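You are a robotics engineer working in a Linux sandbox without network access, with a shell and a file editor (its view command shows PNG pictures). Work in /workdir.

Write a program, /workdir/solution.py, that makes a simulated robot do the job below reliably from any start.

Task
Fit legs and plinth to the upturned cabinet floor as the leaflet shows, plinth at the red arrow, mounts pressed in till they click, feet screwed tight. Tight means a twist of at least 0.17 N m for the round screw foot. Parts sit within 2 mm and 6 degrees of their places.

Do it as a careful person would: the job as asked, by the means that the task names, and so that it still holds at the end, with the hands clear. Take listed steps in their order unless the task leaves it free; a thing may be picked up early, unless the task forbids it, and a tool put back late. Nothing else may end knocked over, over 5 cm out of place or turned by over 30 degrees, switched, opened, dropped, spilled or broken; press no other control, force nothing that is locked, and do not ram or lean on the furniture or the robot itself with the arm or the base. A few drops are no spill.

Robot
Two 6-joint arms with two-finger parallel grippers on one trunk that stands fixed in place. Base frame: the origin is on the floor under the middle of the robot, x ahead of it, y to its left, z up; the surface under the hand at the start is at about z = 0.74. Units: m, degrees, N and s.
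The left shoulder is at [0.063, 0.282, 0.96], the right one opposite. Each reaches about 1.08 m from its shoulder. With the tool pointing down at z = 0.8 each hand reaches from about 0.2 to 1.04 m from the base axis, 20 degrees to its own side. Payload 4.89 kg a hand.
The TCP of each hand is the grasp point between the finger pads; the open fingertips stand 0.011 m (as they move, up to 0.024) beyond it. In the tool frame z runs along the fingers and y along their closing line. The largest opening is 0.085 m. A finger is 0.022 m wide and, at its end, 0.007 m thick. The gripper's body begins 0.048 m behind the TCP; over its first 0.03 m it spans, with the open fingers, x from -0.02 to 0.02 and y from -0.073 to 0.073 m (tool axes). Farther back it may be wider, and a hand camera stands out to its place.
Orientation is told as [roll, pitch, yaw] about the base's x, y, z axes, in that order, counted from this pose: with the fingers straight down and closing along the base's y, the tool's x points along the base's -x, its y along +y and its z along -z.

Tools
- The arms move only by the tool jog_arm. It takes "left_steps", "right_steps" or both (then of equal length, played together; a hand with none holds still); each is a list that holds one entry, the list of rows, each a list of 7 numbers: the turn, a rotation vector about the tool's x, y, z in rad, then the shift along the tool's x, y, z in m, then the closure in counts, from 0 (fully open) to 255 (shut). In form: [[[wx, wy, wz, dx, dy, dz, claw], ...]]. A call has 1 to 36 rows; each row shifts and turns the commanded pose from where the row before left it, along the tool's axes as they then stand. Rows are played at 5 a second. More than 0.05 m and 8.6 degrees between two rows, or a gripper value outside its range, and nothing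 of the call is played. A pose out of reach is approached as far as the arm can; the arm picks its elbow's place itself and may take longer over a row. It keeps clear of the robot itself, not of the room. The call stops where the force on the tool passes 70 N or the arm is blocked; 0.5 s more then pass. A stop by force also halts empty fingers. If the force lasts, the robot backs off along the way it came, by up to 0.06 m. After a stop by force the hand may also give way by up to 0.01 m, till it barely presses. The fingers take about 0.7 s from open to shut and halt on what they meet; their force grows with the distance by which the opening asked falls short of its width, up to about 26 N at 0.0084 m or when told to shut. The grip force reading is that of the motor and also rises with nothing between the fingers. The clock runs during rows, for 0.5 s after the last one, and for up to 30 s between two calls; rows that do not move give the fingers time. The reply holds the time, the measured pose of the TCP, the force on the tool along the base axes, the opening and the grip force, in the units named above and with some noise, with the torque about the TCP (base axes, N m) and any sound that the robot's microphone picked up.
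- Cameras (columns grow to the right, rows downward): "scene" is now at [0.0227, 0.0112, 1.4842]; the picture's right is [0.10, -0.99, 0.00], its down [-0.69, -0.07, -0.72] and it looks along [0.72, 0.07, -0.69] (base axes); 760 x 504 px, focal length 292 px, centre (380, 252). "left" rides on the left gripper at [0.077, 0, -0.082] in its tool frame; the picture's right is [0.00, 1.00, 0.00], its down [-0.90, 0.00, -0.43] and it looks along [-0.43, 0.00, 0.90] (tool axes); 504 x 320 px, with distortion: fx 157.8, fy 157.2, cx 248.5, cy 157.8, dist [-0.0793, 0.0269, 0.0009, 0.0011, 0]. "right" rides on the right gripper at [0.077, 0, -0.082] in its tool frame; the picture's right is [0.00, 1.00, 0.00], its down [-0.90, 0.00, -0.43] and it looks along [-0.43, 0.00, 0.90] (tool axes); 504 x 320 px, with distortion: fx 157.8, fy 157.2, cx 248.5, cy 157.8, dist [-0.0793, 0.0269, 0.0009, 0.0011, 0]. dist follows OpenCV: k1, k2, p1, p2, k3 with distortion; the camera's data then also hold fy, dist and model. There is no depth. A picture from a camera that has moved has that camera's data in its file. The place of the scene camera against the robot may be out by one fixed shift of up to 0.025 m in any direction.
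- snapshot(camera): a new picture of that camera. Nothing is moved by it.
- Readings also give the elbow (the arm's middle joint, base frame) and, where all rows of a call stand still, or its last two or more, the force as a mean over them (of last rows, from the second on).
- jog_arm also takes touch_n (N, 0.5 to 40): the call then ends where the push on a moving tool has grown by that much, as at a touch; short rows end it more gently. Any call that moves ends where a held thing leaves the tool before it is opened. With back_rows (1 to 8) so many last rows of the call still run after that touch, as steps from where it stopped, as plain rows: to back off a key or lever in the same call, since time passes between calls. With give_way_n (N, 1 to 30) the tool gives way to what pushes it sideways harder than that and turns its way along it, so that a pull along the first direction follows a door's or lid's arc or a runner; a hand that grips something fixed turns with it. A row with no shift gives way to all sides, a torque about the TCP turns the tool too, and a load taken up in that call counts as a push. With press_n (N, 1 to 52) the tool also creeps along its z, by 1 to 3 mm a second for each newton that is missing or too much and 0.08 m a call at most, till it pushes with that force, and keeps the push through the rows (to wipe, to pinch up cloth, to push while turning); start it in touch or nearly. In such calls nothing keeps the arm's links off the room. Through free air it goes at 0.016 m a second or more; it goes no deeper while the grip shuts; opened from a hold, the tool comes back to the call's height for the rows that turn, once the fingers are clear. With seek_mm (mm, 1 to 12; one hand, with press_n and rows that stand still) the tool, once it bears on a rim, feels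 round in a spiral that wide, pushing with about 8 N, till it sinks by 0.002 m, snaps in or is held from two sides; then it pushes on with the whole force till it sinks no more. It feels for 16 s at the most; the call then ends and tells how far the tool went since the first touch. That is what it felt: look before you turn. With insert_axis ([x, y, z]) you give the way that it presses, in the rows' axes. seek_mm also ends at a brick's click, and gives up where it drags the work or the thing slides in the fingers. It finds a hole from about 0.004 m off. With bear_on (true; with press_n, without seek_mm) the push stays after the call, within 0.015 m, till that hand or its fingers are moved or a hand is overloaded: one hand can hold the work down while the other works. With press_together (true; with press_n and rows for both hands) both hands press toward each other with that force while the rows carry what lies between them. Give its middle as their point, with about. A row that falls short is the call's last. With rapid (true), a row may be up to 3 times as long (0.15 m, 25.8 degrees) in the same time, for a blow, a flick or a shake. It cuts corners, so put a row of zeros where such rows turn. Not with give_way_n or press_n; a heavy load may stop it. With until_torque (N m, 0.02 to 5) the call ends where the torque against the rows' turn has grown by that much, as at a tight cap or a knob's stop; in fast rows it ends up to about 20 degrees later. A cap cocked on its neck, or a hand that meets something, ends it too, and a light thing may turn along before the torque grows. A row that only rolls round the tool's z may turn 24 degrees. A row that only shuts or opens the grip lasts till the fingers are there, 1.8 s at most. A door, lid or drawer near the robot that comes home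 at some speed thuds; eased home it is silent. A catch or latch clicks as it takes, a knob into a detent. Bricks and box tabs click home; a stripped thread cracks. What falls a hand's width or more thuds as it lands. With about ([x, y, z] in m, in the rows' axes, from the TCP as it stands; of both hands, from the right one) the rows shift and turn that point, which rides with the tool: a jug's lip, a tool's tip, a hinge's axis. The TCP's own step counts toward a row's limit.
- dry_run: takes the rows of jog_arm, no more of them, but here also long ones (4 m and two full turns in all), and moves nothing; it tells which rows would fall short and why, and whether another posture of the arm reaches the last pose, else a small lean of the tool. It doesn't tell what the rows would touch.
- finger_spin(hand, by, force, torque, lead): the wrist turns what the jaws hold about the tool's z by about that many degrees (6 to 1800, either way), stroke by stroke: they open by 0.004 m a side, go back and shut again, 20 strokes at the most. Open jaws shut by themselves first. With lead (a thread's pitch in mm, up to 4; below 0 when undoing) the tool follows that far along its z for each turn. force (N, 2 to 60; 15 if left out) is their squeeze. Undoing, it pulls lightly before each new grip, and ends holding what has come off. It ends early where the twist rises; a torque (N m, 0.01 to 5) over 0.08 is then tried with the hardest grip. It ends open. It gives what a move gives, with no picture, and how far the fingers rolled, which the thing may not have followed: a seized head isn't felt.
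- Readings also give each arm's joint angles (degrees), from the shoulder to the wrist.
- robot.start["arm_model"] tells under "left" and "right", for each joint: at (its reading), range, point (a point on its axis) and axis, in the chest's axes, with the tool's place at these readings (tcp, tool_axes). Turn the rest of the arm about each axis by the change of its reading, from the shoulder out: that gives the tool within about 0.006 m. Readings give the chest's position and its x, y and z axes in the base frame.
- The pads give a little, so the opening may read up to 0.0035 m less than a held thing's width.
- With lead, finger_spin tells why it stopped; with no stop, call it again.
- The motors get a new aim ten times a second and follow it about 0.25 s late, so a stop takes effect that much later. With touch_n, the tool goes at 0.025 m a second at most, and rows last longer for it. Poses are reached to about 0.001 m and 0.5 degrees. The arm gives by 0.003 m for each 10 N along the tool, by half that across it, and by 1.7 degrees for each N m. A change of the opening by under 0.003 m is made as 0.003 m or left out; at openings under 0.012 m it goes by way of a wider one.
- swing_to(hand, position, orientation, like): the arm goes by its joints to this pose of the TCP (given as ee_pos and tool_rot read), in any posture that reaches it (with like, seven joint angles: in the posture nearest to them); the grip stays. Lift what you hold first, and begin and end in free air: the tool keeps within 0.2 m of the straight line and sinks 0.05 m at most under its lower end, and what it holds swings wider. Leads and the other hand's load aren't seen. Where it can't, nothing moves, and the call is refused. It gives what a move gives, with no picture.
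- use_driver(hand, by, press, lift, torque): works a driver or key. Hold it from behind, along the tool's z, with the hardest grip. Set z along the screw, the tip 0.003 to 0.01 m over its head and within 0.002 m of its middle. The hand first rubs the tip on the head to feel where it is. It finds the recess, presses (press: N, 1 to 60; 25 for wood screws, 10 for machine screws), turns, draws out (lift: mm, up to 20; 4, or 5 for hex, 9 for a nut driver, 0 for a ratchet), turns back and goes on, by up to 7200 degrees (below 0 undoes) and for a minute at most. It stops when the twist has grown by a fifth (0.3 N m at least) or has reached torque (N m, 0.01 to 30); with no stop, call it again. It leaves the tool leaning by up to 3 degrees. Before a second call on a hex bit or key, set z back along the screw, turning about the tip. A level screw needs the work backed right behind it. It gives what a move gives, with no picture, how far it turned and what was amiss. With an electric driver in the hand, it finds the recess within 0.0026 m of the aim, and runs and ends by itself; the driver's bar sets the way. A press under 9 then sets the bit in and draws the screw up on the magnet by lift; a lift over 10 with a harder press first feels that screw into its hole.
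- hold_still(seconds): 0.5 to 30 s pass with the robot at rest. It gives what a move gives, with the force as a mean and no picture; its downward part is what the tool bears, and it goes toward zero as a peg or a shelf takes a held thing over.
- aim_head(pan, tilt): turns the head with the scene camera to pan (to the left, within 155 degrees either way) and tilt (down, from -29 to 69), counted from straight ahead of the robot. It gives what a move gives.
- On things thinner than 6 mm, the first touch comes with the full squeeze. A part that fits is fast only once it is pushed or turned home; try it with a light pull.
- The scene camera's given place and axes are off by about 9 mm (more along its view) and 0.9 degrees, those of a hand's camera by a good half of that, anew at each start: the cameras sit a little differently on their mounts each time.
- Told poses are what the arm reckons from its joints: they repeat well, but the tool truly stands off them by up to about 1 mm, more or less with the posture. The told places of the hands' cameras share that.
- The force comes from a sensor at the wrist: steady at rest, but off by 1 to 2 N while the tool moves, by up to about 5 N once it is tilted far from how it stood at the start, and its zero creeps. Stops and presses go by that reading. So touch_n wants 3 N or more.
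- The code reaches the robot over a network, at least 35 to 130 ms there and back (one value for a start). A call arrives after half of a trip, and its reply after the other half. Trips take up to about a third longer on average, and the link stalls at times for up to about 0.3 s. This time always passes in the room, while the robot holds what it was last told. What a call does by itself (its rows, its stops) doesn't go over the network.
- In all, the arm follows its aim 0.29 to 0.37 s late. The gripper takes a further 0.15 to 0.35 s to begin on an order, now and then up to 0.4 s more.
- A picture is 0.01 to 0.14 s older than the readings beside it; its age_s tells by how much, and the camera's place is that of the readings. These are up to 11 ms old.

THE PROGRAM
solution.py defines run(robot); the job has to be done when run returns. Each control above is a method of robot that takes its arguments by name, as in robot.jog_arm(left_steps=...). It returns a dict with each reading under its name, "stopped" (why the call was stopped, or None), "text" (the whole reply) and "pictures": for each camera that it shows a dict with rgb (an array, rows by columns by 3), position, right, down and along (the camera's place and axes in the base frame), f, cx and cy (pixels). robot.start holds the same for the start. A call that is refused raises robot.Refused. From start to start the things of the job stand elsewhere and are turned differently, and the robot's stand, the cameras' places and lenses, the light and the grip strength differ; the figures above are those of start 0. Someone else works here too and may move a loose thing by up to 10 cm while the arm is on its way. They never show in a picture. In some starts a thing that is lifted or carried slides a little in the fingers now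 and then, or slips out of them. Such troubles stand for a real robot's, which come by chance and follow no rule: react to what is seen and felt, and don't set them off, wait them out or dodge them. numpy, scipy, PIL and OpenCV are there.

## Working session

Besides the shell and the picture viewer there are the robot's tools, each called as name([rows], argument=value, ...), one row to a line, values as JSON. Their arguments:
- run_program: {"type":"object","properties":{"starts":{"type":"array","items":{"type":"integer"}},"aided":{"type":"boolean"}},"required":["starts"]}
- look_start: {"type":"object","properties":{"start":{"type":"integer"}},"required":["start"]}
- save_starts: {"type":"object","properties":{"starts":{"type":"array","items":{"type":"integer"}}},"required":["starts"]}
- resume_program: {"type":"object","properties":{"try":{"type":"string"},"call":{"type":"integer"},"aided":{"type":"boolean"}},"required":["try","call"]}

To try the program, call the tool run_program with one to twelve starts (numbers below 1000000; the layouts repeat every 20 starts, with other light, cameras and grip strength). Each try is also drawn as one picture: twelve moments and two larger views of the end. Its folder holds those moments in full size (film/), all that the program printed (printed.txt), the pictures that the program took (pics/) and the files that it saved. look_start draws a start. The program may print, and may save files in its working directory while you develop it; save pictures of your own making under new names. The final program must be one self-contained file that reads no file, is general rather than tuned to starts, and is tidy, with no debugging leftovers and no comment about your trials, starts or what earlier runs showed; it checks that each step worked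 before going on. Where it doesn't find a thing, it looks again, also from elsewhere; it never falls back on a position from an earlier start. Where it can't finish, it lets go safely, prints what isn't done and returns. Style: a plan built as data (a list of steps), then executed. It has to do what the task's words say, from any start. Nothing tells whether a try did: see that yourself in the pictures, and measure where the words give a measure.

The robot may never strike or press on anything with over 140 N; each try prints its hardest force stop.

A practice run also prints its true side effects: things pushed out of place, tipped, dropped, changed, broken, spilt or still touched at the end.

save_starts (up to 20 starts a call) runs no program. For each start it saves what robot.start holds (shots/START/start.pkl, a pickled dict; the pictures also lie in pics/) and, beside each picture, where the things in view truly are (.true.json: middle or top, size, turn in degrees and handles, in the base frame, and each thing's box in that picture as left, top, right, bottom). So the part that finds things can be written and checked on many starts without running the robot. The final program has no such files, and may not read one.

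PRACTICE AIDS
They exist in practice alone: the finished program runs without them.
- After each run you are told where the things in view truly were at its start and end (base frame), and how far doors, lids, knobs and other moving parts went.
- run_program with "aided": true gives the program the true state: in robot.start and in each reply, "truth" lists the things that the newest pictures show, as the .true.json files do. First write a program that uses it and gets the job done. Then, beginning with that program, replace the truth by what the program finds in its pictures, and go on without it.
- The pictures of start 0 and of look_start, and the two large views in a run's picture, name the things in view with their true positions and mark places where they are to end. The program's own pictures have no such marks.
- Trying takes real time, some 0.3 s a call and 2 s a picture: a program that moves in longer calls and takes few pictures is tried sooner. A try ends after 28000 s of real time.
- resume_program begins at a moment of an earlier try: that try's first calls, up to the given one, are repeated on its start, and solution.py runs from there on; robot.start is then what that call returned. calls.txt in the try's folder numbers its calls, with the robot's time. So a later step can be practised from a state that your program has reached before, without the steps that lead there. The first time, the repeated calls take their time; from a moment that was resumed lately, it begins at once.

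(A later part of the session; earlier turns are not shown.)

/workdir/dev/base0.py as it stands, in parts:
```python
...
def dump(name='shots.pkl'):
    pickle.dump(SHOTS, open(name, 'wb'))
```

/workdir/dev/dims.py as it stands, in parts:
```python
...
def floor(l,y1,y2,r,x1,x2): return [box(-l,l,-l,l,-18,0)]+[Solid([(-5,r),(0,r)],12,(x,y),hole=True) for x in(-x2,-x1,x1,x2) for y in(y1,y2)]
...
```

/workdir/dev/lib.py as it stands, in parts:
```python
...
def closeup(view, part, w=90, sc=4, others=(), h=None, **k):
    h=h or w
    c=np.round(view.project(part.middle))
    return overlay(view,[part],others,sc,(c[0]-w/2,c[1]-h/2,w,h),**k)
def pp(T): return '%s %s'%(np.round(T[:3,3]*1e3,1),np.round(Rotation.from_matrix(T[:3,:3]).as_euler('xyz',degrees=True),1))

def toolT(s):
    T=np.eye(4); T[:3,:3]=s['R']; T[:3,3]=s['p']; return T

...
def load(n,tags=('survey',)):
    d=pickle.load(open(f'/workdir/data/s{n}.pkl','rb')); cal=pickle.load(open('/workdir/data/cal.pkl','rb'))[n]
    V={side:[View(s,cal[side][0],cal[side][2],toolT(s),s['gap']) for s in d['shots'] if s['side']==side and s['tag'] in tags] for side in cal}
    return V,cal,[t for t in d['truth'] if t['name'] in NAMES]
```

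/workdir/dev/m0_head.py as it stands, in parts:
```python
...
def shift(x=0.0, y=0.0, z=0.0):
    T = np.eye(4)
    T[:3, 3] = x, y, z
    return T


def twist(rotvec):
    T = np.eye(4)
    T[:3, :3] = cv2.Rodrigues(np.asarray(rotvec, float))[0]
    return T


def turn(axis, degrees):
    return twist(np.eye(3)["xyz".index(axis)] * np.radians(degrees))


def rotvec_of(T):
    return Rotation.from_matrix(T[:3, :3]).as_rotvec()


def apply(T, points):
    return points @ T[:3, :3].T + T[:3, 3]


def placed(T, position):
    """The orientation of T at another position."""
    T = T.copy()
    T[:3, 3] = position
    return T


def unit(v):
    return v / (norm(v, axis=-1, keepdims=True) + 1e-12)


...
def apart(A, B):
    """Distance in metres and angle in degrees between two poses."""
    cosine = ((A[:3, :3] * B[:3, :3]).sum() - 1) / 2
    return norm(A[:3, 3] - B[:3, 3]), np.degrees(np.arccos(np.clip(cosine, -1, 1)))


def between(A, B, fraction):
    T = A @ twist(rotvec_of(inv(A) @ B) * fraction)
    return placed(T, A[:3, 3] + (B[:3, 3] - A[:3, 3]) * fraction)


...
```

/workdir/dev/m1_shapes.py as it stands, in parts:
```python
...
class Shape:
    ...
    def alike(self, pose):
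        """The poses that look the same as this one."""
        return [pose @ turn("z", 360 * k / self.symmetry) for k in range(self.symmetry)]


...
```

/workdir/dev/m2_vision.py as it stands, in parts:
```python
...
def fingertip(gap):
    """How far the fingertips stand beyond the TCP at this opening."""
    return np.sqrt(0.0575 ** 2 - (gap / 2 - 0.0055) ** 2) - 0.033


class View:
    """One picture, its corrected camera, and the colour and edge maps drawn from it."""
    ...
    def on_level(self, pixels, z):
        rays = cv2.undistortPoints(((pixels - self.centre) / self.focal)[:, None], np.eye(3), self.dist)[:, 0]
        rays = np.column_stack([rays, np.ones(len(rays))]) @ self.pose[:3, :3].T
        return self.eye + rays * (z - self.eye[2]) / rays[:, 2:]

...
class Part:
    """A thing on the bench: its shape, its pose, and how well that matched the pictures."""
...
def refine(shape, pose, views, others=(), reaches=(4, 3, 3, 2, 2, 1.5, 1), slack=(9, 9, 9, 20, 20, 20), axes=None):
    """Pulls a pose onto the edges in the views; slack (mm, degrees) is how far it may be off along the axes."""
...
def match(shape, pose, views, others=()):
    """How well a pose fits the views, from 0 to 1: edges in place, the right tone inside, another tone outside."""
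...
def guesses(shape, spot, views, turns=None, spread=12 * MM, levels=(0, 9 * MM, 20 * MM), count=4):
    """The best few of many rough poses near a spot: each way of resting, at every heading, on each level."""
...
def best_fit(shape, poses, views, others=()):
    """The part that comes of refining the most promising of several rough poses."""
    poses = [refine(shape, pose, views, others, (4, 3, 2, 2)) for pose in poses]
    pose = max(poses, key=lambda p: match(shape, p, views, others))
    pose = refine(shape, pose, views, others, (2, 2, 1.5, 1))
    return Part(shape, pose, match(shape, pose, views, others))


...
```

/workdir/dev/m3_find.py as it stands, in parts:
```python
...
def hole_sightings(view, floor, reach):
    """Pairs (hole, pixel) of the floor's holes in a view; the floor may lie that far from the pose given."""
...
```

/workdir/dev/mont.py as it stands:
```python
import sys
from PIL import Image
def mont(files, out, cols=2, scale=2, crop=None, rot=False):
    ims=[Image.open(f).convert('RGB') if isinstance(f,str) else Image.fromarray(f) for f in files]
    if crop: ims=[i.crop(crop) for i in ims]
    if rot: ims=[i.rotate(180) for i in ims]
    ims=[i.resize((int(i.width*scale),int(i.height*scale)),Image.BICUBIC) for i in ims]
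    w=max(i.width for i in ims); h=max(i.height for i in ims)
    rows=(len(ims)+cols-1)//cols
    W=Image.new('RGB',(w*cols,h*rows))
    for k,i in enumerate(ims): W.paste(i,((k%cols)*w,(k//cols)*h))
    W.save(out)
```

View /workdir/pics/a.png

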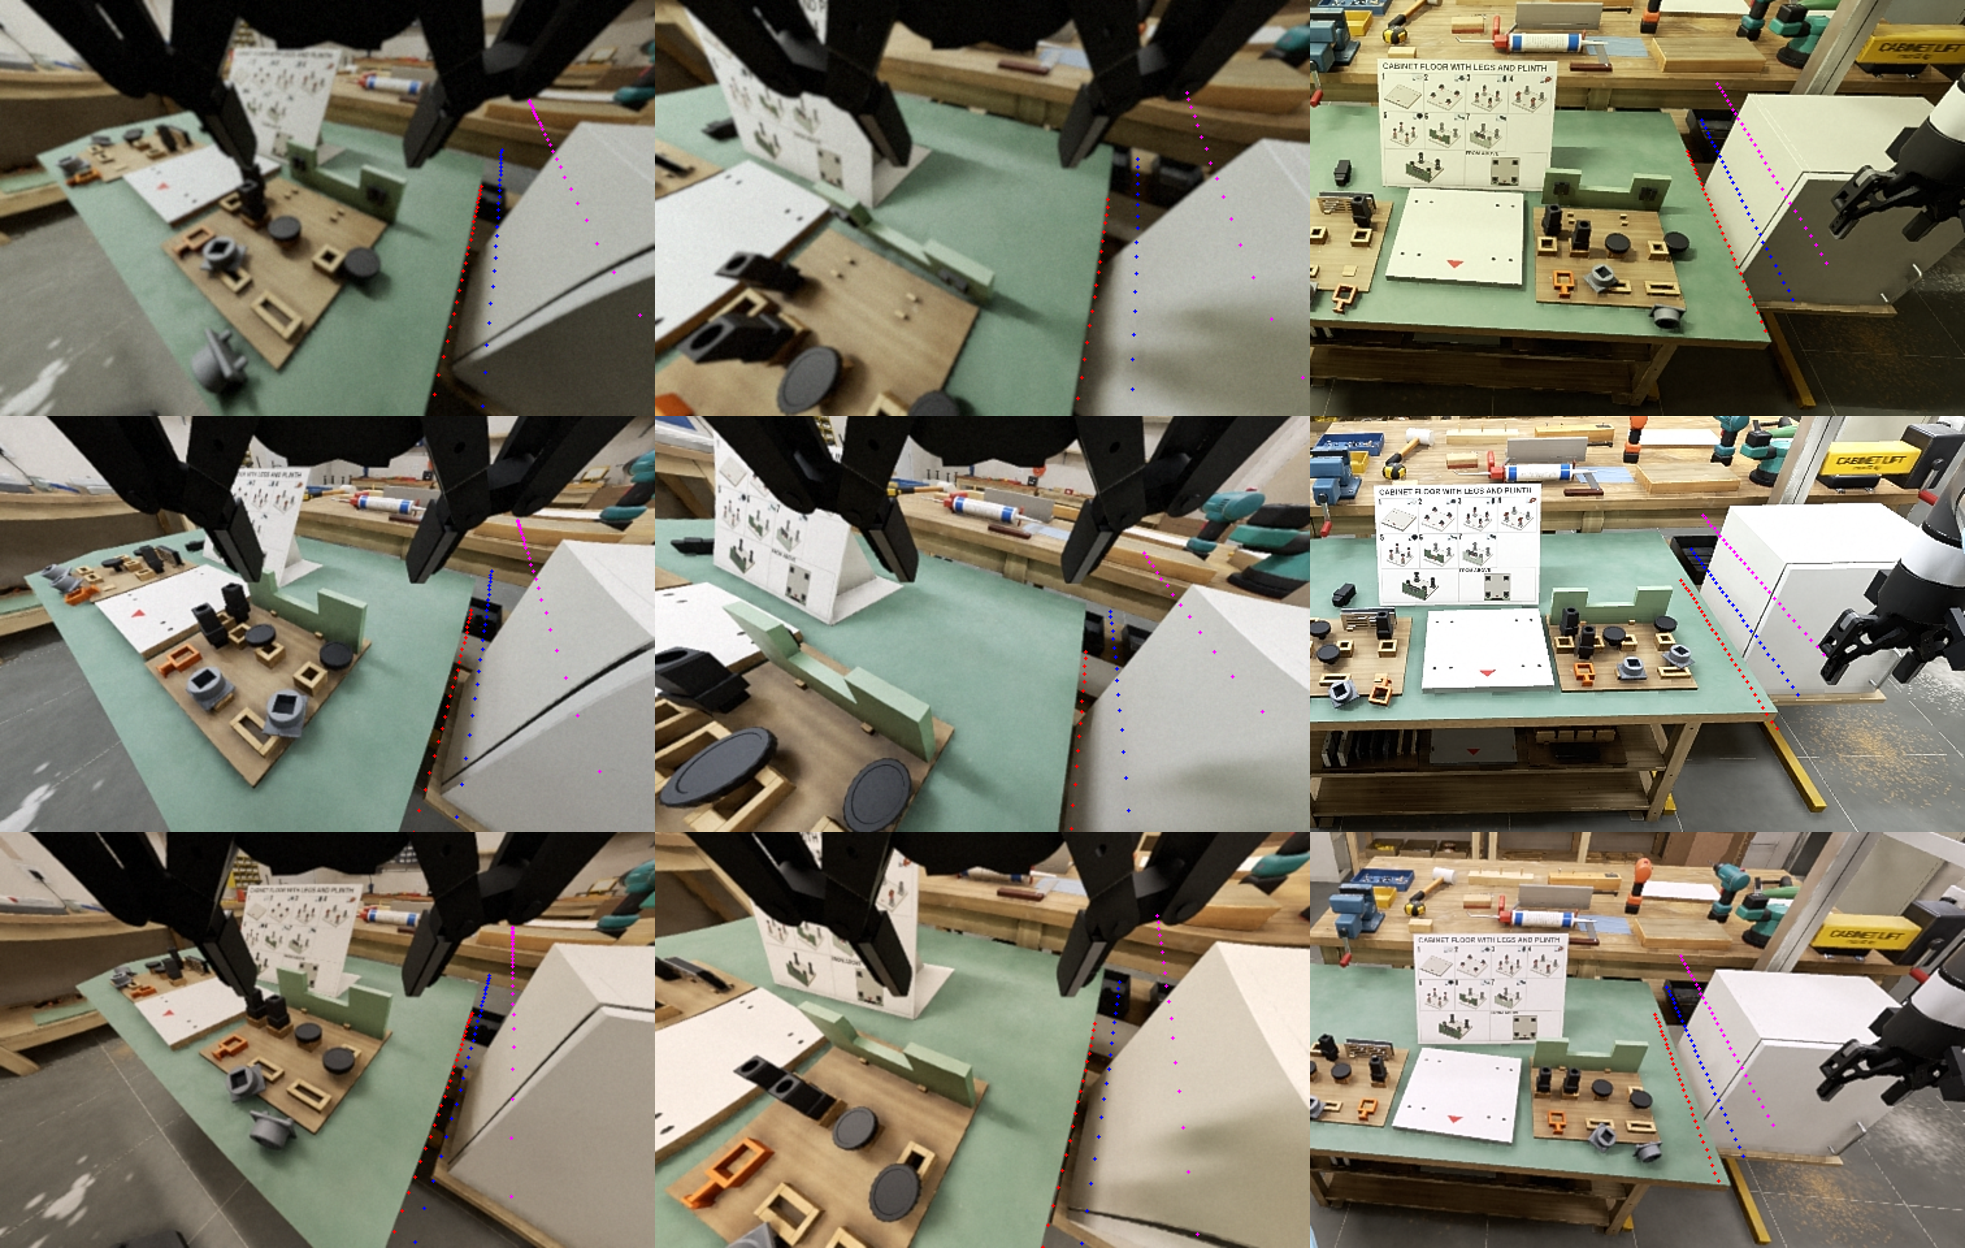

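```bash
cd /workdir && cat > dev/m4_arm.py <<'EOF'
# -------------------------------------------------------------------- arms

OPEN = 0.085
CAMERA = np.array([0.077, 0, -0.082])
DOWN = np.diag([-1.0, 1, -1, 1])


def hand_balls(gap):
    """Balls (x, y, z, radius) in the tool frame that fill the fingers, the gripper and its camera."""
    half, tip = gap / 2 / MM, fingertip(gap) / MM
    finger = [(x, half + 3.5, tip - z, 3.5) for x in (-7.8, -2.6, 2.6, 7.8) for z in (3.2, 8, 13, 18)]
    finger += [(x, half + 6.5, tip - z, 6.5) for x in (-5.5, 5.5) for z in (24, 32)]
    finger += [(x, half + 15, tip - 44, 13) for x in (-4, 4)]
    finger += [(x, (half + 15) * (1 - f) + 45 * f, (tip - 44) * (1 - f) - 80 * f, 16) for x in (-4, 4) for f in (0.4, 0.9)]
    finger += [(x, 18, -63, 15) for x in (-7, 7)] + [(0, 22, -95, 32)]
    balls = np.vstack([finger, np.multiply(finger, (1, -1, 1, 1)), [
        (0, 0, -68, 20), (0, 0, -100, 39), (0, 0, -135, 42), (0, 0, -175, 45),
        (58, 0, -108, 22), (82, 10, -96, 24), (82, -10, -96, 24)]])
    return balls * MM


def rotations(axis, angles):
    return Rotation.from_rotvec(np.outer(angles, axis)).as_matrix()


def swing(axis, a, b):
    """The angles about an axis from directions a to directions b."""
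    return np.arctan2(np.cross(a, b) @ axis, (a * b).sum(-1) - (a @ axis) * (b @ axis))


class Arm:
    """One arm: its kinematics, its readings, its plain moves and its camera."""

    def __init__(self, robot, side):
        self.robot, self.side, self.sign = robot, side, 1 if side == "left" else -1
        model, chest, joints = robot.start["arm_model"][side], robot.start["chest position"], [0, 1, 3, 4, 5, 6]
        self.at, self.limits = np.radians(model["at"])[joints], np.radians(model["range"])[joints]
        self.limits += np.radians([(5, -5), (5, -5), (8, -12), (8, -8), (200, -20), (4, -4)])
        self.points, self.axes = np.add(model["point"], chest)[joints], unit(np.array(model["axis"])[joints])
        self.rest = np.eye(4)
        self.rest[:3, :3] = Rotation.from_matrix(np.transpose(model["tool_axes"])).as_matrix()
        self.rest[:3, 3] = np.add(model["tcp"], chest)
        self.hand_length = (self.rest[:3, 3] - self.points[4]) @ self.rest[:3, 2]
        self.offset, self.white, self.claw = np.zeros(6), np.ones(3), 0
        self.part = self.grip = None
        self.read(robot.start)

    def forward(self, q):
        """Tool poses for rows of joint angles, with the places of the joints."""
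        R, t, joints = np.eye(3)[None], np.zeros((len(q), 3)), []
        for point, axis, angles in zip(self.points, self.axes, (q - self.at).T):
            joints.append(R @ point + t)
            R = R @ rotations(axis, angles)
            t = joints[-1] - R @ point
        tools = np.tile(np.eye(4), (len(q), 1, 1))
        tools[:, :3, :3], tools[:, :3, 3] = R, t
        return tools @ self.rest, np.stack(joints, 1)

    def inverse(self, tools):
        """Joint angles for tool poses, in the posture of the start, and which of the poses are within reach."""
        P, A, (x0, _, z0, tcp) = self.points, self.axes, self.rest[:3].T

        def undo(axis, angles, *vectors):
            return [(rotations(axis, -angles) @ v[..., None])[..., 0] for v in vectors]

        def flat(v):
            return v - np.multiply.outer(v @ A[1], A[1])

        wrist0 = tcp - self.hand_length * z0
        x, z, wrist = tools[:, :3, 0], tools[:, :3, 2], tools[:, :3, 3] - self.hand_length * tools[:, :3, 2] - P[0]
        aside = (wrist0 - P[0]) @ A[1]
        ahead = np.sqrt(np.maximum(norm(wrist[:, :2], axis=1) ** 2 - aside ** 2, 0))
        pan = swing(A[0], np.outer(ahead, unit(flat(wrist0 - P[0]) * (1, 1, 0))) + aside * A[1], wrist)
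        x, z, wrist = undo(A[0], pan, x, z, wrist)
        link = unit(np.cross(A[1], z)) * np.sign(np.cross(A[1], z0) @ A[4])
        span = flat(wrist + P[0] - (wrist0 - P[4]) @ A[4] * link - P[1])
        upper, fore = flat(P[2] - P[1]), flat(P[3] - P[2])
        cosine = ((span ** 2).sum(1) - upper @ upper - fore @ fore) / (2 * norm(upper) * norm(fore))
        elbow = np.sign(swing(A[1], upper, fore)) * np.arccos(np.clip(cosine, -1, 1)) - swing(A[1], upper, fore)
        lift = swing(A[1], upper + rotations(A[1], elbow) @ fore, span)
        pitch = swing(A[1], A[4], link)
        x, z = undo(A[1], pitch, x, z)
        yaw = swing(A[4], z0, z)
        roll = swing(A[5], x0, *undo(A[4], yaw, x))
        q = self.at + np.column_stack([pan, lift, elbow * (A[2] @ A[1]), (pitch - lift - elbow) * (A[3] @ A[1]), yaw, roll])
        middle = self.limits.mean(1)
        q = (q - middle + np.pi) % (2 * np.pi) + middle - np.pi
        return q, ((q > self.limits[:, 0]) & (q < self.limits[:, 1])).all(1)

    def reaches(self, tool):
        return self.inverse(tool[None])[1][0]

    def balls(self, q, gap):
        """For rows of joint angles: the middles of balls that fill the hand, wrist and forearm, and their radii."""
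        tools, joints = self.forward(q)
        hand = hand_balls(gap)
        wrist = tools[:, :3, 3] - self.hand_length * tools[:, :3, 2]
        links = [a + (b - a) * f for a, b, fractions in (
            (wrist, joints[:, 4], (0, 0.5, 1, 1.15)), (joints[:, 4], joints[:, 3], (0.4, 0.8, 1.1)),
            (joints[:, 3], joints[:, 2], (0.15, 0.3, 0.45, 0.6))) for f in fractions]
        middles = hand[:, :3] @ tools[:, :3, :3].transpose(0, 2, 1) + tools[:, None, :3, 3]
        return np.concatenate([middles, np.stack(links, 1)], 1), np.r_[hand[:, 3], np.full(len(links), 0.058)]

    def read(self, reply):
        def value(name):
            return np.array(reply[f"{self.side}_{name}"], float)

        self.pose = placed(twist(Rotation.from_euler("xyz", value("tool_rot"), True).as_rotvec()) @ DOWN, value("ee_pos"))
        self.q = np.radians(value("joint angles"))[[0, 1, 3, 4, 5, 6]]
        self.force, self.torque, self.gap = value("contact_force"), value("torque"), float(value("finger_gap"))
        self.reply = reply
        return reply

    def play(self, poses, **options):
        """Moves the tool through poses that lie a row apart; returns why it was stopped, if it was."""
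        steps = [inv(a) @ b for a, b in zip([self.pose, *poses], poses)]
        rows = [[*map(float, rotvec_of(step)), *map(float, step[:3, 3]), self.claw] for step in steps]
        for first in range(0, len(rows), 36):
            reply = self.robot.jog_arm(**{f"{self.side}_steps": [rows[first:first + 36]]}, **options)
            if self.read(reply)["stopped"]:
                return reply["stopped"]

    def line(self, goal, stride=0.03, **options):
        """Moves the tool straight to a pose, by at most stride in a row."""
        distance, degrees = apart(self.pose, goal)
        count = int(max(distance / stride, degrees / 6)) + 1
        return self.play([between(self.pose, goal, (k + 1) / count) for k in range(count)], **options)

    def settle(self, seconds=0.5):
        self.read(self.robot.hold_still(seconds=seconds))

    def fingers(self, gap):
        """Opens the fingers to about that gap, or shuts them for a gap of 0."""
        self.claw = int(np.interp(gap, (0, OPEN), (255, 0)))
        self.play([self.pose])

    def look(self):
        self.settle()
        picture = self.robot.snapshot(camera=self.side)["pictures"][self.side]
        return View(picture, self.offset, self.white, self.pose, self.gap)


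EOF
cat > dev/t1.py <<'EOF'
exec(open('/workdir/dev/lib.py').read())
d=pickle.load(open('data/s101.pkl','rb'))
class R: start=d['start']
for side in('left','right'):
    A=Arm(R,side)
    S=[s for s in d['shots'] if s['side']==side]
    Q=np.array([s['q'] for s in S]); T=np.array([toolT(s) for s in S])
    F,J=A.forward(Q); print(np.round([apart(a,b) for a,b in zip(F,T)],4).T)
    q,ok=A.inverse(T); print(ok,np.round(np.degrees(q-Q),1).max(0),np.round(np.degrees(q-Q),1).min(0))
    rng=np.random.default_rng(0); Q=rng.uniform(A.limits[:,0],A.limits[:,1],(5000,6)); Q[:,1]=rng.uniform(0,1.2,5000); Q[:,2]=rng.uniform(.2,1.8,5000)
    t0=time.time(); F,J=A.forward(Q); t1=time.time(); q,ok=A.inverse(F); t2=time.time(); print(ok.mean(),np.percentile(np.abs(q-Q).max(1),[50,90,99]),t1-t0,t2-t1)
    print(np.degrees(A.limits).T)
EOF
python dev/t1.py
```

```text
[[0.0008 0.0004 0.0008 0.0007 0.0004 0.0008 0.0002 0.001  0.0005 0.0003
  0.0002]
 [0.1018 0.1055 0.1121 0.1236 0.0926 0.0907 0.1027 0.0682 0.019  0.0407
  0.0422]]
[ True  True  True  True  True  True  True  True  True  True  True] [0.  0.1 0.1 0.1 0.  0.1] [ 0.  -0.1 -0.1 -0.1 -0.1 -0.1]
0.9998 [0.00027495 0.00075723 0.00199529] 0.007684469223022461 0.005819797515869141
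[[-165.  -90.   10.  -58.   30. -171.]
 [ 165.  107.  152.  265.  150.  171.]]
[[0.0007 0.0007 0.0005 0.0006 0.0006 0.0006 0.0007 0.0002 0.0007 0.0008
  0.0009]
 [0.08   0.0869 0.1173 0.0517 0.1018 0.0637 0.1121 0.0131 0.0319 0.1423
  0.0632]]
[ True  True  True  True  True  True  True  True  True  True  True] [0.1 0.  0.1 0.1 0.1 0.1] [-0.1 -0.1 -0.1 -0.1  0.  -0.1]
1.0 [0.00022099 0.00052036 0.00123824] 0.006158590316772461 0.006077289581298828
[[-165.  -90.   10.  -58.   30. -171.]
 [ 165.  107.  152.  265.  150.  171.]]
```

```bash
cd /workdir && cp solution.py dev/survey_solution.py && grep -A17 -E "== start (2|6|14|15) " all.txt | cut -c1-100; cat > dev/exp.py <<'EOF'
exec(open('/workdir/dev/lib.py').read())
np.set_printoptions(suppress=True,linewidth=200,precision=3)
class Log:
    def __init__(s,robot): s.r=robot; s.start=robot.start; s.Refused=robot.Refused; s.loud=False
    def __getattr__(s,name):
        def f(**k):
            rep=getattr(s.r,name)(**k)
            if name!='snapshot' and (s.loud or rep.get('stopped')):
                extra=[l for l in rep['text'].split('\n') if not l.startswith(('left_','right_','t:','chest','head ','left joints','right joints'))]
                print('   >',name,{a:b for a,b in k.items() if 'steps' not in a},'t',rep['t'],'|',rep['stopped'],'|',extra,[a for a in rep if not a.startswith(('left','right','chest','head'))and a not in('t','text','stopped','pictures')])
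            return rep
        return f
def setup(robot,n):
    cal=pickle.load(open('/workdir/data/cal.pkl','rb'))[n]; d=pickle.load(open(f'/workdir/data/s{n}.pkl','rb'))
    r=Log(robot); robot.start.setdefault('arm_model',d['start']['arm_model'])
    A={s:Arm(r,s) for s in cal}
    for s in A: A[s].offset,A[s].floor,A[s].white=cal[s]
    return r,A['left'],A['right']
def st(A,tag=''): print(tag,pp(A.pose@DOWN),'F',A.force,'T',A.torque,'gap %.1f'%(A.gap*1e3),'grip',A.reply[A.side+'_grip_force'])
PICS=[]
def save(name='ov.png',cols=4):
    if PICS: mont(PICS,name,cols,1)
def find(A,shape,xy,yaws=(0,)):
    V=[]
    for dy,pitch in ((0,0),(.07,0),(-.07,0)):
        A.line(shift(xy[0]-.0,xy[1]+dy,.87)@DOWN,.045); V.append(A.look())
    p=best_fit(shape,guesses(shape,np.r_[xy,0],V,spread=9*MM),V)
    print('found',shape.name,'%.2f'%p.score,pp(p.pose)); PICS.append(closeup(V[0],p,120,3))
    return p
def inhand(A,shape,g,tag=''):
    v=A.look(); P=refine(shape,A.pose@g,[v],(),(3,2,2,1.5,1.5,1),(3,1,3,2,5,5),A.pose)
    g2=inv(A.pose)@P; print('inhand',tag,'%.2f'%match(shape,P,[v]),pp(placed(g2@inv(g),g2[:3,3]-g[:3,3])))
    PICS.append(closeup(v,Part(shape,P),120,3)); return g2,v
EOF
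cat > solution.py <<'EOF'
exec(open('/workdir/dev/exp.py').read())
def run(robot):
    r,L,A=setup(robot,102)
    try:
        for g in (.07,.05,.03,.01,0,.06):
            A.fingers(g); st(A,'claw %d'%A.claw)
        # look at the right gripper with the left camera
        A.line(shift(.6,-.05,1.0)@DOWN,.045)
        L.line(shift(.6,.13,1.0)@turn('x',-60)@turn('z',-90)@DOWN,.045); v=L.look()
        pickle.dump((v.picture,L.pose,A.pose,A.gap),open('grip.pkl','wb'))
        L.line(shift(.5,.45,1.05)@DOWN,.045)
        p=find(A,MOUNT,(.664,-.349))
        P=min(MOUNT.alike(p.pose),key=lambda T:apart(T,turn('z',-90))[1])
        G=P@shift(z=.007+fingertip(.043))@turn('z',90)@DOWN
        A.line(shift(z=.04)@G); r.loud=True
        A.line(G,touch_n=8); st(A,'at grasp'); print(pp(G@DOWN))
        A.fingers(0); st(A,'shut'); g0=inv(A.pose)@P
        A.line(shift(z=.08)@A.pose); g,v=inhand(A,MOUNT,g0); st(A,'lifted')
        site=A.floor@shift(-.098,-.078)
        goal=min(MOUNT.alike(site),key=lambda T:apart(T@inv(g),A.pose)[1])
        A.line(shift(z=.07)@goal@inv(g),.045)
        A.line(shift(z=.03)@goal@inv(g)); g,v=inhand(A,MOUNT,g0); st(A,'above')
        for k,px in hole_sightings(v,A.floor,.01): print(k,(apply(inv(A.floor),v.on_level(px[None],A.floor[2,3]))-HOLES[k])*1e3)
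        A.line(shift(z=.016)@goal@inv(g)); A.settle(); st(A,'pre'); print(pp(inv(goal)@A.pose@g))
        A.line(shift(z=.002)@goal@inv(g),.002,touch_n=4); st(A,'touch'); print(pp(inv(goal)@A.pose@g))
        g1,v=inhand(A,MOUNT,g); st(A)
        for f in (8,15,25,35):
            A.play([A.pose]*8,press_n=f); st(A,'press %d'%f); print(pp(inv(goal)@A.pose@g))
        g1,v=inhand(A,MOUNT,g); st(A); print(pp(inv(goal)@A.pose@g1))
        A.fingers(.06); st(A,'open'); A.line(shift(z=.05)@A.pose); v=A.look()
        P=refine(MOUNT,goal,[v]); print('end',pp(inv(goal)@P)); PICS.append(closeup(v,Part(MOUNT,P),120,3))
    finally: save()
EOF
```

```text
== start 2 16
  green plinth             [0.936, -0.362, 0.796] yaw -36.0 tilt 3 [0.74, 0.852]  
  grey leg mount           [0.608, 0.375, 0.763] yaw -90.0 tilt 96 [0.738, 0.788]  
  grey leg mount           [0.659, -0.442, 0.768] yaw -93.0 tilt 0 [0.75, 0.787]  
  grey leg mount           [0.664, -0.349, 0.768] yaw -93.0 tilt 0 [0.75, 0.787]  
  grey leg mount           [0.714, 0.305, 0.768] yaw -7.0 tilt 1 [0.749, 0.787]  
  orange plinth catch      [0.64, 0.218, 0.757] yaw 8.0 tilt 0 [0.749, 0.765]  
  orange plinth catch      [0.668, -0.249, 0.757] yaw -93.0 tilt 0 [0.749, 0.765]  
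  round screw foot         [0.745, 0.445, 0.758] yaw -25.0 tilt 0 [0.74, 0.776]  
  round screw foot         [0.761, -0.37, 0.768] yaw -93.0 tilt 0 [0.75, 0.786]  
  round screw foot         [0.861, 0.264, 0.767] yaw -31.0 tilt 0 [0.749, 0.785]  
  silver plinth vent       [0.921, 0.475, 0.751] yaw 163.0 tilt 90 [0.74, 0.762]  
  square black leg         [0.766, -0.292, 0.79] yaw -93.0 tilt 0 [0.75, 0.831]  
  square black leg         [0.77, -0.224, 0.79] yaw -93.0 tilt 0 [0.75, 0.831]  
  square black leg         [0.775, 0.194, 0.79] yaw -90.0 tilt 0 [0.75, 0.831]  
  square black leg         [0.872, 0.359, 0.79] yaw 106.0 tilt 2 [0.749, 0.831]  
  upturned cabinet floor   [0.747, -0.013, 0.75] yaw 177.0 tilt 0 [0.74, 0.76]  
== start 3 16
--
== start 6 16
  green plinth             [0.799, -0.176, 0.798] yaw -87.0 tilt 0 [0.749, 0.847]  
  grey leg mount           [0.573, 0.448, 0.763] yaw -179.0 tilt 14 [0.738, 0.788]  
  grey leg mount           [0.599, 0.604, 0.758] yaw -176.0 tilt 29 [0.73, 0.785]  
  grey leg mount           [0.6, -0.197, 0.768] yaw -87.0 tilt 0 [0.75, 0.787]  
  grey leg mount           [0.605, -0.291, 0.768] yaw -87.0 tilt 0 [0.75, 0.787]  
  orange plinth catch      [0.593, -0.097, 0.757] yaw -87.0 tilt 0 [0.749, 0.765]  
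  orange plinth catch      [0.625, 0.35, 0.757] yaw -90.0 tilt 0 [0.749, 0.765]  
  round screw foot         [0.697, 0.44, 0.767] yaw -4.0 tilt 3 [0.748, 0.787]  
  round screw foot         [0.698, -0.208, 0.768] yaw -87.0 tilt 0 [0.75, 0.786]  
  round screw foot         [0.725, 0.538, 0.768] yaw -90.0 tilt 0 [0.75, 0.786]  
  silver plinth vent       [0.871, 0.401, 0.773] yaw 38.0 tilt 8 [0.74, 0.806]  
  square black leg         [0.694, -0.13, 0.79] yaw -87.0 tilt 0 [0.75, 0.831]  
  square black leg         [0.725, -0.066, 0.79] yaw -177.0 tilt 3 [0.749, 0.831]  
  square black leg         [0.725, 0.344, 0.79] yaw -90.0 tilt 0 [0.75, 0.831]  
  square black leg         [0.822, 0.496, 0.789] yaw 151.0 tilt 0 [0.749, 0.83]  
  upturned cabinet floor   [0.735, 0.13, 0.75] yaw -90.0 tilt 0 [0.74, 0.76]  
== start 7 16
--
== start 14 16
  green plinth             [0.793, -0.194, 0.798] yaw -88.0 tilt 0 [0.749, 0.847]  
  grey leg mount           [0.525, -0.304, 0.763] yaw 109.0 tilt 96 [0.738, 0.788]  
  grey leg mount           [0.551, -0.211, 0.762] yaw -38.0 tilt 27 [0.73, 0.795]  
  grey leg mount           [0.567, 0.48, 0.768] yaw 75.0 tilt 6 [0.747, 0.79]  
  grey leg mount           [0.597, 0.583, 0.763] yaw 144.0 tilt 30 [0.73, 0.795]  
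  orange plinth catch      [0.581, 0.349, 0.757] yaw -91.0 tilt 0 [0.749, 0.765]  
  orange plinth catch      [0.588, -0.11, 0.757] yaw -88.0 tilt 0 [0.749, 0.765]  
  round screw foot         [0.682, 0.442, 0.768] yaw -91.0 tilt 0 [0.75, 0.786]  
  round screw foot         [0.683, 0.536, 0.768] yaw -91.0 tilt 0 [0.75, 0.786]  
  round screw foot         [0.691, -0.223, 0.768] yaw -88.0 tilt 0 [0.75, 0.786]  
  silver plinth vent       [0.779, 0.397, 0.774] yaw -91.0 tilt 0 [0.749, 0.799]  
  square black leg         [0.681, 0.342, 0.79] yaw -91.0 tilt 0 [0.75, 0.831]  
  square black leg         [0.687, -0.077, 0.79] yaw -88.0 tilt 0 [0.75, 0.831]  
  square black leg         [0.689, -0.145, 0.79] yaw -88.0 tilt 0 [0.75, 0.831]  
  square black leg         [0.753, 0.498, 0.789] yaw 163.0 tilt 0 [0.749, 0.83]  
  upturned cabinet floor   [0.668, 0.126, 0.75] yaw -94.0 tilt 0 [0.74, 0.76]  
== start 15 16
  green plinth             [0.794, -0.199, 0.798] yaw -94.0 tilt 0 [0.749, 0.847]  
  grey leg mount           [0.511, 0.425, 0.758] yaw -48.0 tilt 29 [0.73, 0.785]  
  grey leg mount           [0.519, 0.531, 0.761] yaw 67.0 tilt 27 [0.73, 0.792]  
  grey leg mount           [0.593, -0.196, 0.768] yaw -94.0 tilt 0 [0.75, 0.787]  
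  grey leg mount           [0.624, -0.289, 0.767] yaw 103.0 tilt 29 [0.739, 0.794]  
  orange plinth catch      [0.522, 0.349, 0.754] yaw -108.0 tilt 12 [0.739, 0.769]  
  orange plinth catch      [0.597, -0.096, 0.757] yaw -94.0 tilt 0 [0.749, 0.765]  
  round screw foot         [0.69, -0.218, 0.768] yaw -94.0 tilt 0 [0.75, 0.786]  
  round screw foot         [0.701, 0.409, 0.767] yaw 101.0 tilt 2 [0.748, 0.787]  
  round screw foot         [0.826, 0.464, 0.758] yaw 96.0 tilt 0 [0.74, 0.776]  
  silver plinth vent       [0.773, 0.4, 0.774] yaw -90.0 tilt 0 [0.749, 0.799]  
  square black leg         [0.622, 0.373, 0.789] yaw -79.0 tilt 0 [0.749, 0.83]  
  square black leg         [0.695, -0.14, 0.79] yaw -94.0 tilt 0 [0.75, 0.831]  
  square black leg         [0.699, -0.073, 0.79] yaw -94.0 tilt 0 [0.75, 0.831]  
  square black leg         [0.771, 0.548, 0.79] yaw -90.0 tilt 0 [0.75, 0.831]  
  upturned cabinet floor   [0.685, 0.13, 0.75] yaw -90.0 tilt 0 [0.74, 0.76]  
== start 16 16
```

run_program(starts=[102], aided=true)

```text
start 102: the program ran to its end; ended at 63 s after 45 calls; force stops 0; side effects: none; picture: runs/008_start102/film.png
truly, at the start (base frame, m): upturned cabinet floor middle [0.747, -0.013, 0.75], turned 177.0 degrees; square black leg middle [0.775, 0.194, 0.79], turned -90.0 degrees; square black leg middle [0.77, -0.224, 0.79], turned -93.0 degrees; square black leg middle [0.872, 0.359, 0.79], turned 106.0 degrees; square black leg middle [0.766, -0.292, 0.79], turned -93.0 degrees; orange plinth catch middle [0.64, 0.218, 0.757], turned 8.0 degrees; orange plinth catch middle [0.668, -0.249, 0.757], turned -93.0 degrees; green plinth middle [0.936, -0.362, 0.796], turned -36.0 degrees; silver plinth vent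 middle [0.921, 0.475, 0.751], turned 163.0 degrees; grey leg mount middle [0.608, 0.375, 0.763], turned -90.0 degrees; grey leg mount middle [0.714, 0.305, 0.768], turned -7.0 degrees; grey leg mount middle [0.664, -0.349, 0.768], turned -93.0 degrees; grey leg mount middle [0.659, -0.442, 0.768], turned -93.0 degrees; round screw foot middle [0.745, 0.445, 0.758], turned -25.0 degrees; round screw foot middle [0.861, 0.264, 0.767], turned -31.0 degrees; round screw foot middle [0.761, -0.37, 0.768], turned -93.0 degrees
truly, at the end (base frame, m): upturned cabinet floor middle [0.747, -0.013, 0.75], turned 177.0 degrees; square black leg middle [0.775, 0.194, 0.79], turned -90.0 degrees; square black leg middle [0.77, -0.224, 0.79], turned -93.0 degrees; square black leg middle [0.872, 0.359, 0.79], turned 106.0 degrees; square black leg middle [0.766, -0.292, 0.79], turned -93.0 degrees; orange plinth catch middle [0.64, 0.218, 0.757], turned 8.0 degrees; orange plinth catch middle [0.668, -0.249, 0.757], turned -93.0 degrees; green plinth middle [0.936, -0.362, 0.796], turned -36.0 degrees; silver plinth vent middle [0.921, 0.475, 0.751], turned 163.0 degrees; grey leg mount middle [0.608, 0.375, 0.763], turned -90.0 degrees; grey leg mount middle [0.714, 0.305, 0.768], turned -7.0 degrees; grey leg mount middle [0.849, 0.059, 0.768], turned 177.0 degrees; grey leg mount middle [0.659, -0.442, 0.768], turned -93.0 degrees; round screw foot middle [0.745, 0.445, 0.758], turned -25.0 degrees; round screw foot middle [0.861, 0.264, 0.767], turned -31.0 degrees; round screw foot middle [0.761, -0.37, 0.768], turned -93.0 degrees
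   ]]
   > jog_arm {} t 44.0 | None | ['right hand out of reach, approached as far as the arm can: row 1 (row 1: joint 3 at its end (1 is at the shoulder); short by 0.007 m and 1.0 degrees)'] ['truth']
   > hold_still {'seconds': 0.5} t 45.0 | None | [] ['truth']
pre [848.3  58.4 813.1] [  0.5  -0.1 -93.7] F [-0.4 -0.5  0. ] T [ 0.07 -0.04  0.  ] gap 41.6 grip 26.5
[ 1.  1. 23.] [-0.3  0.5  0. ]
   > jog_arm {'touch_n': 4} t 47.6 | stopped in row 10 (right hand): the force on the tool changed by as much as was asked; the commanded pose now lies on the row's line, as far along as the tool got | ["stopped in row 10 (right hand): the force on the tool changed by as much as was asked; the commanded pose now lies on the row's line, as far along as the tool got"] ['stopped in row 10 (right hand)', 'truth']
touch [848.7  58.6 800.4] [  0.1  -0.1 -93.7] F [0.5 0.3 0.8] T [ 0.06 -0.06 -0.01] gap 41.6 grip 26.5
[ 0.8  0.8 10.3] [-0.3  0.1  0. ]
   > hold_still {'seconds': 0.5} t 48.6 | None | [] ['truth']
inhand  0.51 [ 0.3 -0.  -0.3] [-0.2  0.   0.1]
 [848.6  58.7 800.5] [  0.1  -0.2 -93.7] F [ 2.3 -0.7  0.5] T [ 0.08 -0.12  0.01] gap 41.6 grip 26.6
   > jog_arm {'press_n': 8} t 51.0 | None | [] ['truth']
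press 8 [848.6  58.6 800.4] [  0.3   0.  -93.7] F [ 3.  -0.3  6.5] T [ 0.09 -0.06  0.  ] gap 41.6 grip 27.1
[ 0.8  0.8 10.3] [-0.4  0.3  0. ]
   > jog_arm {'press_n': 15} t 53.3 | None | [] ['truth']
press 15 [848.7  58.7 800.2] [  0.2  -0.1 -93.8] F [ 4.9  0.9 15.2] T [ 0.13  0.05 -0.03] gap 41.6 grip 26.6
[ 0.8  0.7 10.1] [-0.3  0.2 -0.1]
   > jog_arm {'press_n': 25} t 55.6 | None | [] ['truth']
press 25 [849.   58.8 800. ] [  0.3   0.  -93.7] F [ 2.6  1.7 24.8] T [ 0.08  0.07 -0.01] gap 41.6 grip 26.6
[0.4 0.5 9.9] [-0.4  0.3  0. ]
   > jog_arm {'press_n': 35} t 57.8 | None | ['heard: snap'] ['heard', 'truth']
press 35 [849.1  58.6 788.2] [  0.2   0.  -93.6] F [ 3.   2.  34.4] T [0.01 0.38 0.04] gap 41.6 grip 26.9
[ 0.4  0.7 -1.9] [-0.4  0.2  0.1]
   > hold_still {'seconds': 0.5} t 58.9 | None | [] ['truth']
inhand  0.53 [ 0.2 -0.1 -3.1] [0.2 0.1 0.1]
 [849.1  58.6 788.2] [  0.3   0.1 -93.6] F [ 2.8  1.9 34.1] T [0.01 0.3  0.01] gap 41.6 grip 26.8
[0.4 0.5 1.2] [-0.6  0.1  0. ]
   > jog_arm {} t 61.1 | None | [] ['truth']
open [849.1  58.6 788.3] [  0.2   0.1 -93.6] F [0.2 0.  0.8] T [-0.01  0.04  0.01] gap 60.5 grip 0.0
   > jog_arm {} t 62.3 | None | [] ['truth']
   > hold_still {'seconds': 0.5} t 63.4 | None | [] ['truth']
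end [0.4 0.1 0.9] [-1.4 -0.2 -0. ]
```

```bash
cd /workdir && head -40 runs/008_start102/printed.txt | cut -c1-220; python -c "
import pickle,sys; sys.path.insert(0,'dev')
from mont import mont
from PIL import Image
import numpy as np
p=pickle.load(open('runs/008_start102/grip.pkl','rb'))[0]
a=(255*(p['rgb']/255.)**.6).astype('uint8')[::-1,::-1]
mont([np.array(Image.fromarray(a).resize((1260,800),3)),'runs/008_start102/ov.png'],'pics/a.png',1,1)"
```

```text
claw 44 [ 503.6 -245.9 1055.6] [0. 0. 0.] F [-0.1 -0.1  0.1] T [ 0.01 -0.02 -0.01] gap 70.5 grip 0.1
claw 105 [ 503.6 -245.9 1055.6] [0. 0. 0.] F [ 0.  -0.2 -0.2] T [0.03 0.   0.01] gap 50.5 grip 0.1
claw 165 [ 503.6 -245.9 1055.6] [0. 0. 0.] F [0.3 0.2 0.1] T [-0.04  0.04  0.  ] gap 30.5 grip 0.0
claw 225 [ 503.6 -245.9 1055.6] [0. 0. 0.] F [-0.2 -0.1  0. ] T [ 0.02 -0.03  0.  ] gap 10.5 grip 0.1
claw 255 [ 503.6 -245.9 1055.6] [0. 0. 0.] F [ 0.1 -0.1  0.2] T [ 0.01  0.   -0.01] gap 0.0 grip 20.7
claw 75 [ 503.6 -245.9 1055.6] [0. 0. 0.] F [-0.1  0.   0.3] T [ 0.01 -0.01  0.  ] gap 60.5 grip 0.0
found mount 0.54 [ 664.5 -348.3  761.9] [ 1.1  0.4 86.1]
   > jog_arm {'touch_n': 8} t 32.5 | None | [] ['truth']
at grasp [ 664.8 -347.9  791.5] [-0.2  1.1 -4.1] F [-0.3 -0.2  0.6] T [ 0.02 -0.04  0.01] gap 60.5 grip 0.0
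[ 665.1 -348.1  791.1] [-0.4  1.1 -3.9]
   > jog_arm {} t 34.5 | None | [] ['truth']
shut [ 664.8 -348.   791.7] [-0.3  1.1 -3.9] F [-0.3 -0.2  0.9] T [ 0.03 -0.05  0.02] gap 41.6 grip 26.8
   > jog_arm {} t 35.8 | None | [] ['truth']
   > hold_still {'seconds': 0.5} t 36.9 | None | [] ['truth']
inhand  0.48 [ 0.1  0.3 -0.3] [ 0.1  0.  -0.3]
lifted [ 665.  -348.2  871.6] [-0.3  1.1 -3.9] F [ 0.  -0.5  0. ] T [ 0.07  0.03 -0.01] gap 41.6 grip 26.6
   > jog_arm {} t 40.8 | None | ['right hand out of reach, approached as far as the arm can: row 15 (row 15: joint 3 at its end (1 is at the shoulder); short by 0.009 m and 2.0 degrees)'] ['truth']
   > jog_arm {} t 41.9 | None | [] ['truth']
   > hold_still {'seconds': 0.5} t 43.0 | None | [] ['truth']
inhand  0.57 [ 0.2  0.3 -0.1] [-0.1  0.4 -0.3]
above [849.2  58.3 820. ] [  0.5   0.4 -93.7] F [ 0.  -0.4  0.3] T [0.05 0.   0.01] gap 41.6 grip 26.9
2 [[-0.175  0.176  0.   ]]
3 [[-0.265  0.137  0.   ]]
   > jog_arm {} t 44.0 | None | ['right hand out of reach, approached as far as the arm can: row 1 (row 1: joint 3 at its end (1 is at the shoulder); short by 0.007 m and 1.0 degrees)'] ['truth']
   > hold_still {'seconds': 0.5} t 45.0 | None | [] ['truth']
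pre [848.3  58.4 813.1] [  0.5  -0.1 -93.7] F [-0.4 -0.5  0. ] T [ 0.07 -0.04  0.  ] gap 41.6 grip 26.5
[ 1.  1. 23.] [-0.3  0.5  0. ]
   > jog_arm {'touch_n': 4} t 47.6 | stopped in row 10 (right hand): the force on the tool changed by as much as was asked; the commanded pose now lies on the row's line, as far along as the tool got | ["stopped in row 1
touch [848.7  58.6 800.4] [  0.1  -0.1 -93.7] F [0.5 0.3 0.8] T [ 0.06 -0.06 -0.01] gap 41.6 grip 26.5
[ 0.8  0.8 10.3] [-0.3  0.1  0. ]
   > hold_still {'seconds': 0.5} t 48.6 | None | [] ['truth']
inhand  0.51 [ 0.3 -0.  -0.3] [-0.2  0.   0.1]
 [848.6  58.7 800.5] [  0.1  -0.2 -93.7] F [ 2.3 -0.7  0.5] T [ 0.08 -0.12  0.01] gap 41.6 grip 26.6
   > jog_arm {'press_n': 8} t 51.0 | None | [] ['truth']
press 8 [848.6  58.6 800.4] [  0.3   0.  -93.7] F [ 3.  -0.3  6.5] T [ 0.09 -0.06  0.  ] gap 41.6 grip 27.1
[ 0.8  0.8 10.3] [-0.4  0.3  0. ]
   > jog_arm {'press_n': 15} t 53.3 | None | [] ['truth']
press 15 [848.7  58.7 800.2] [  0.2  -0.1 -93.8] F [ 4.9  0.9 15.2] T [ 0.13  0.05 -0.03] gap 41.6 grip 26.6
[ 0.8  0.7 10.1] [-0.3  0.2 -0.1]
   > jog_arm {'press_n': 25} t 55.6 | None | [] ['truth']
```

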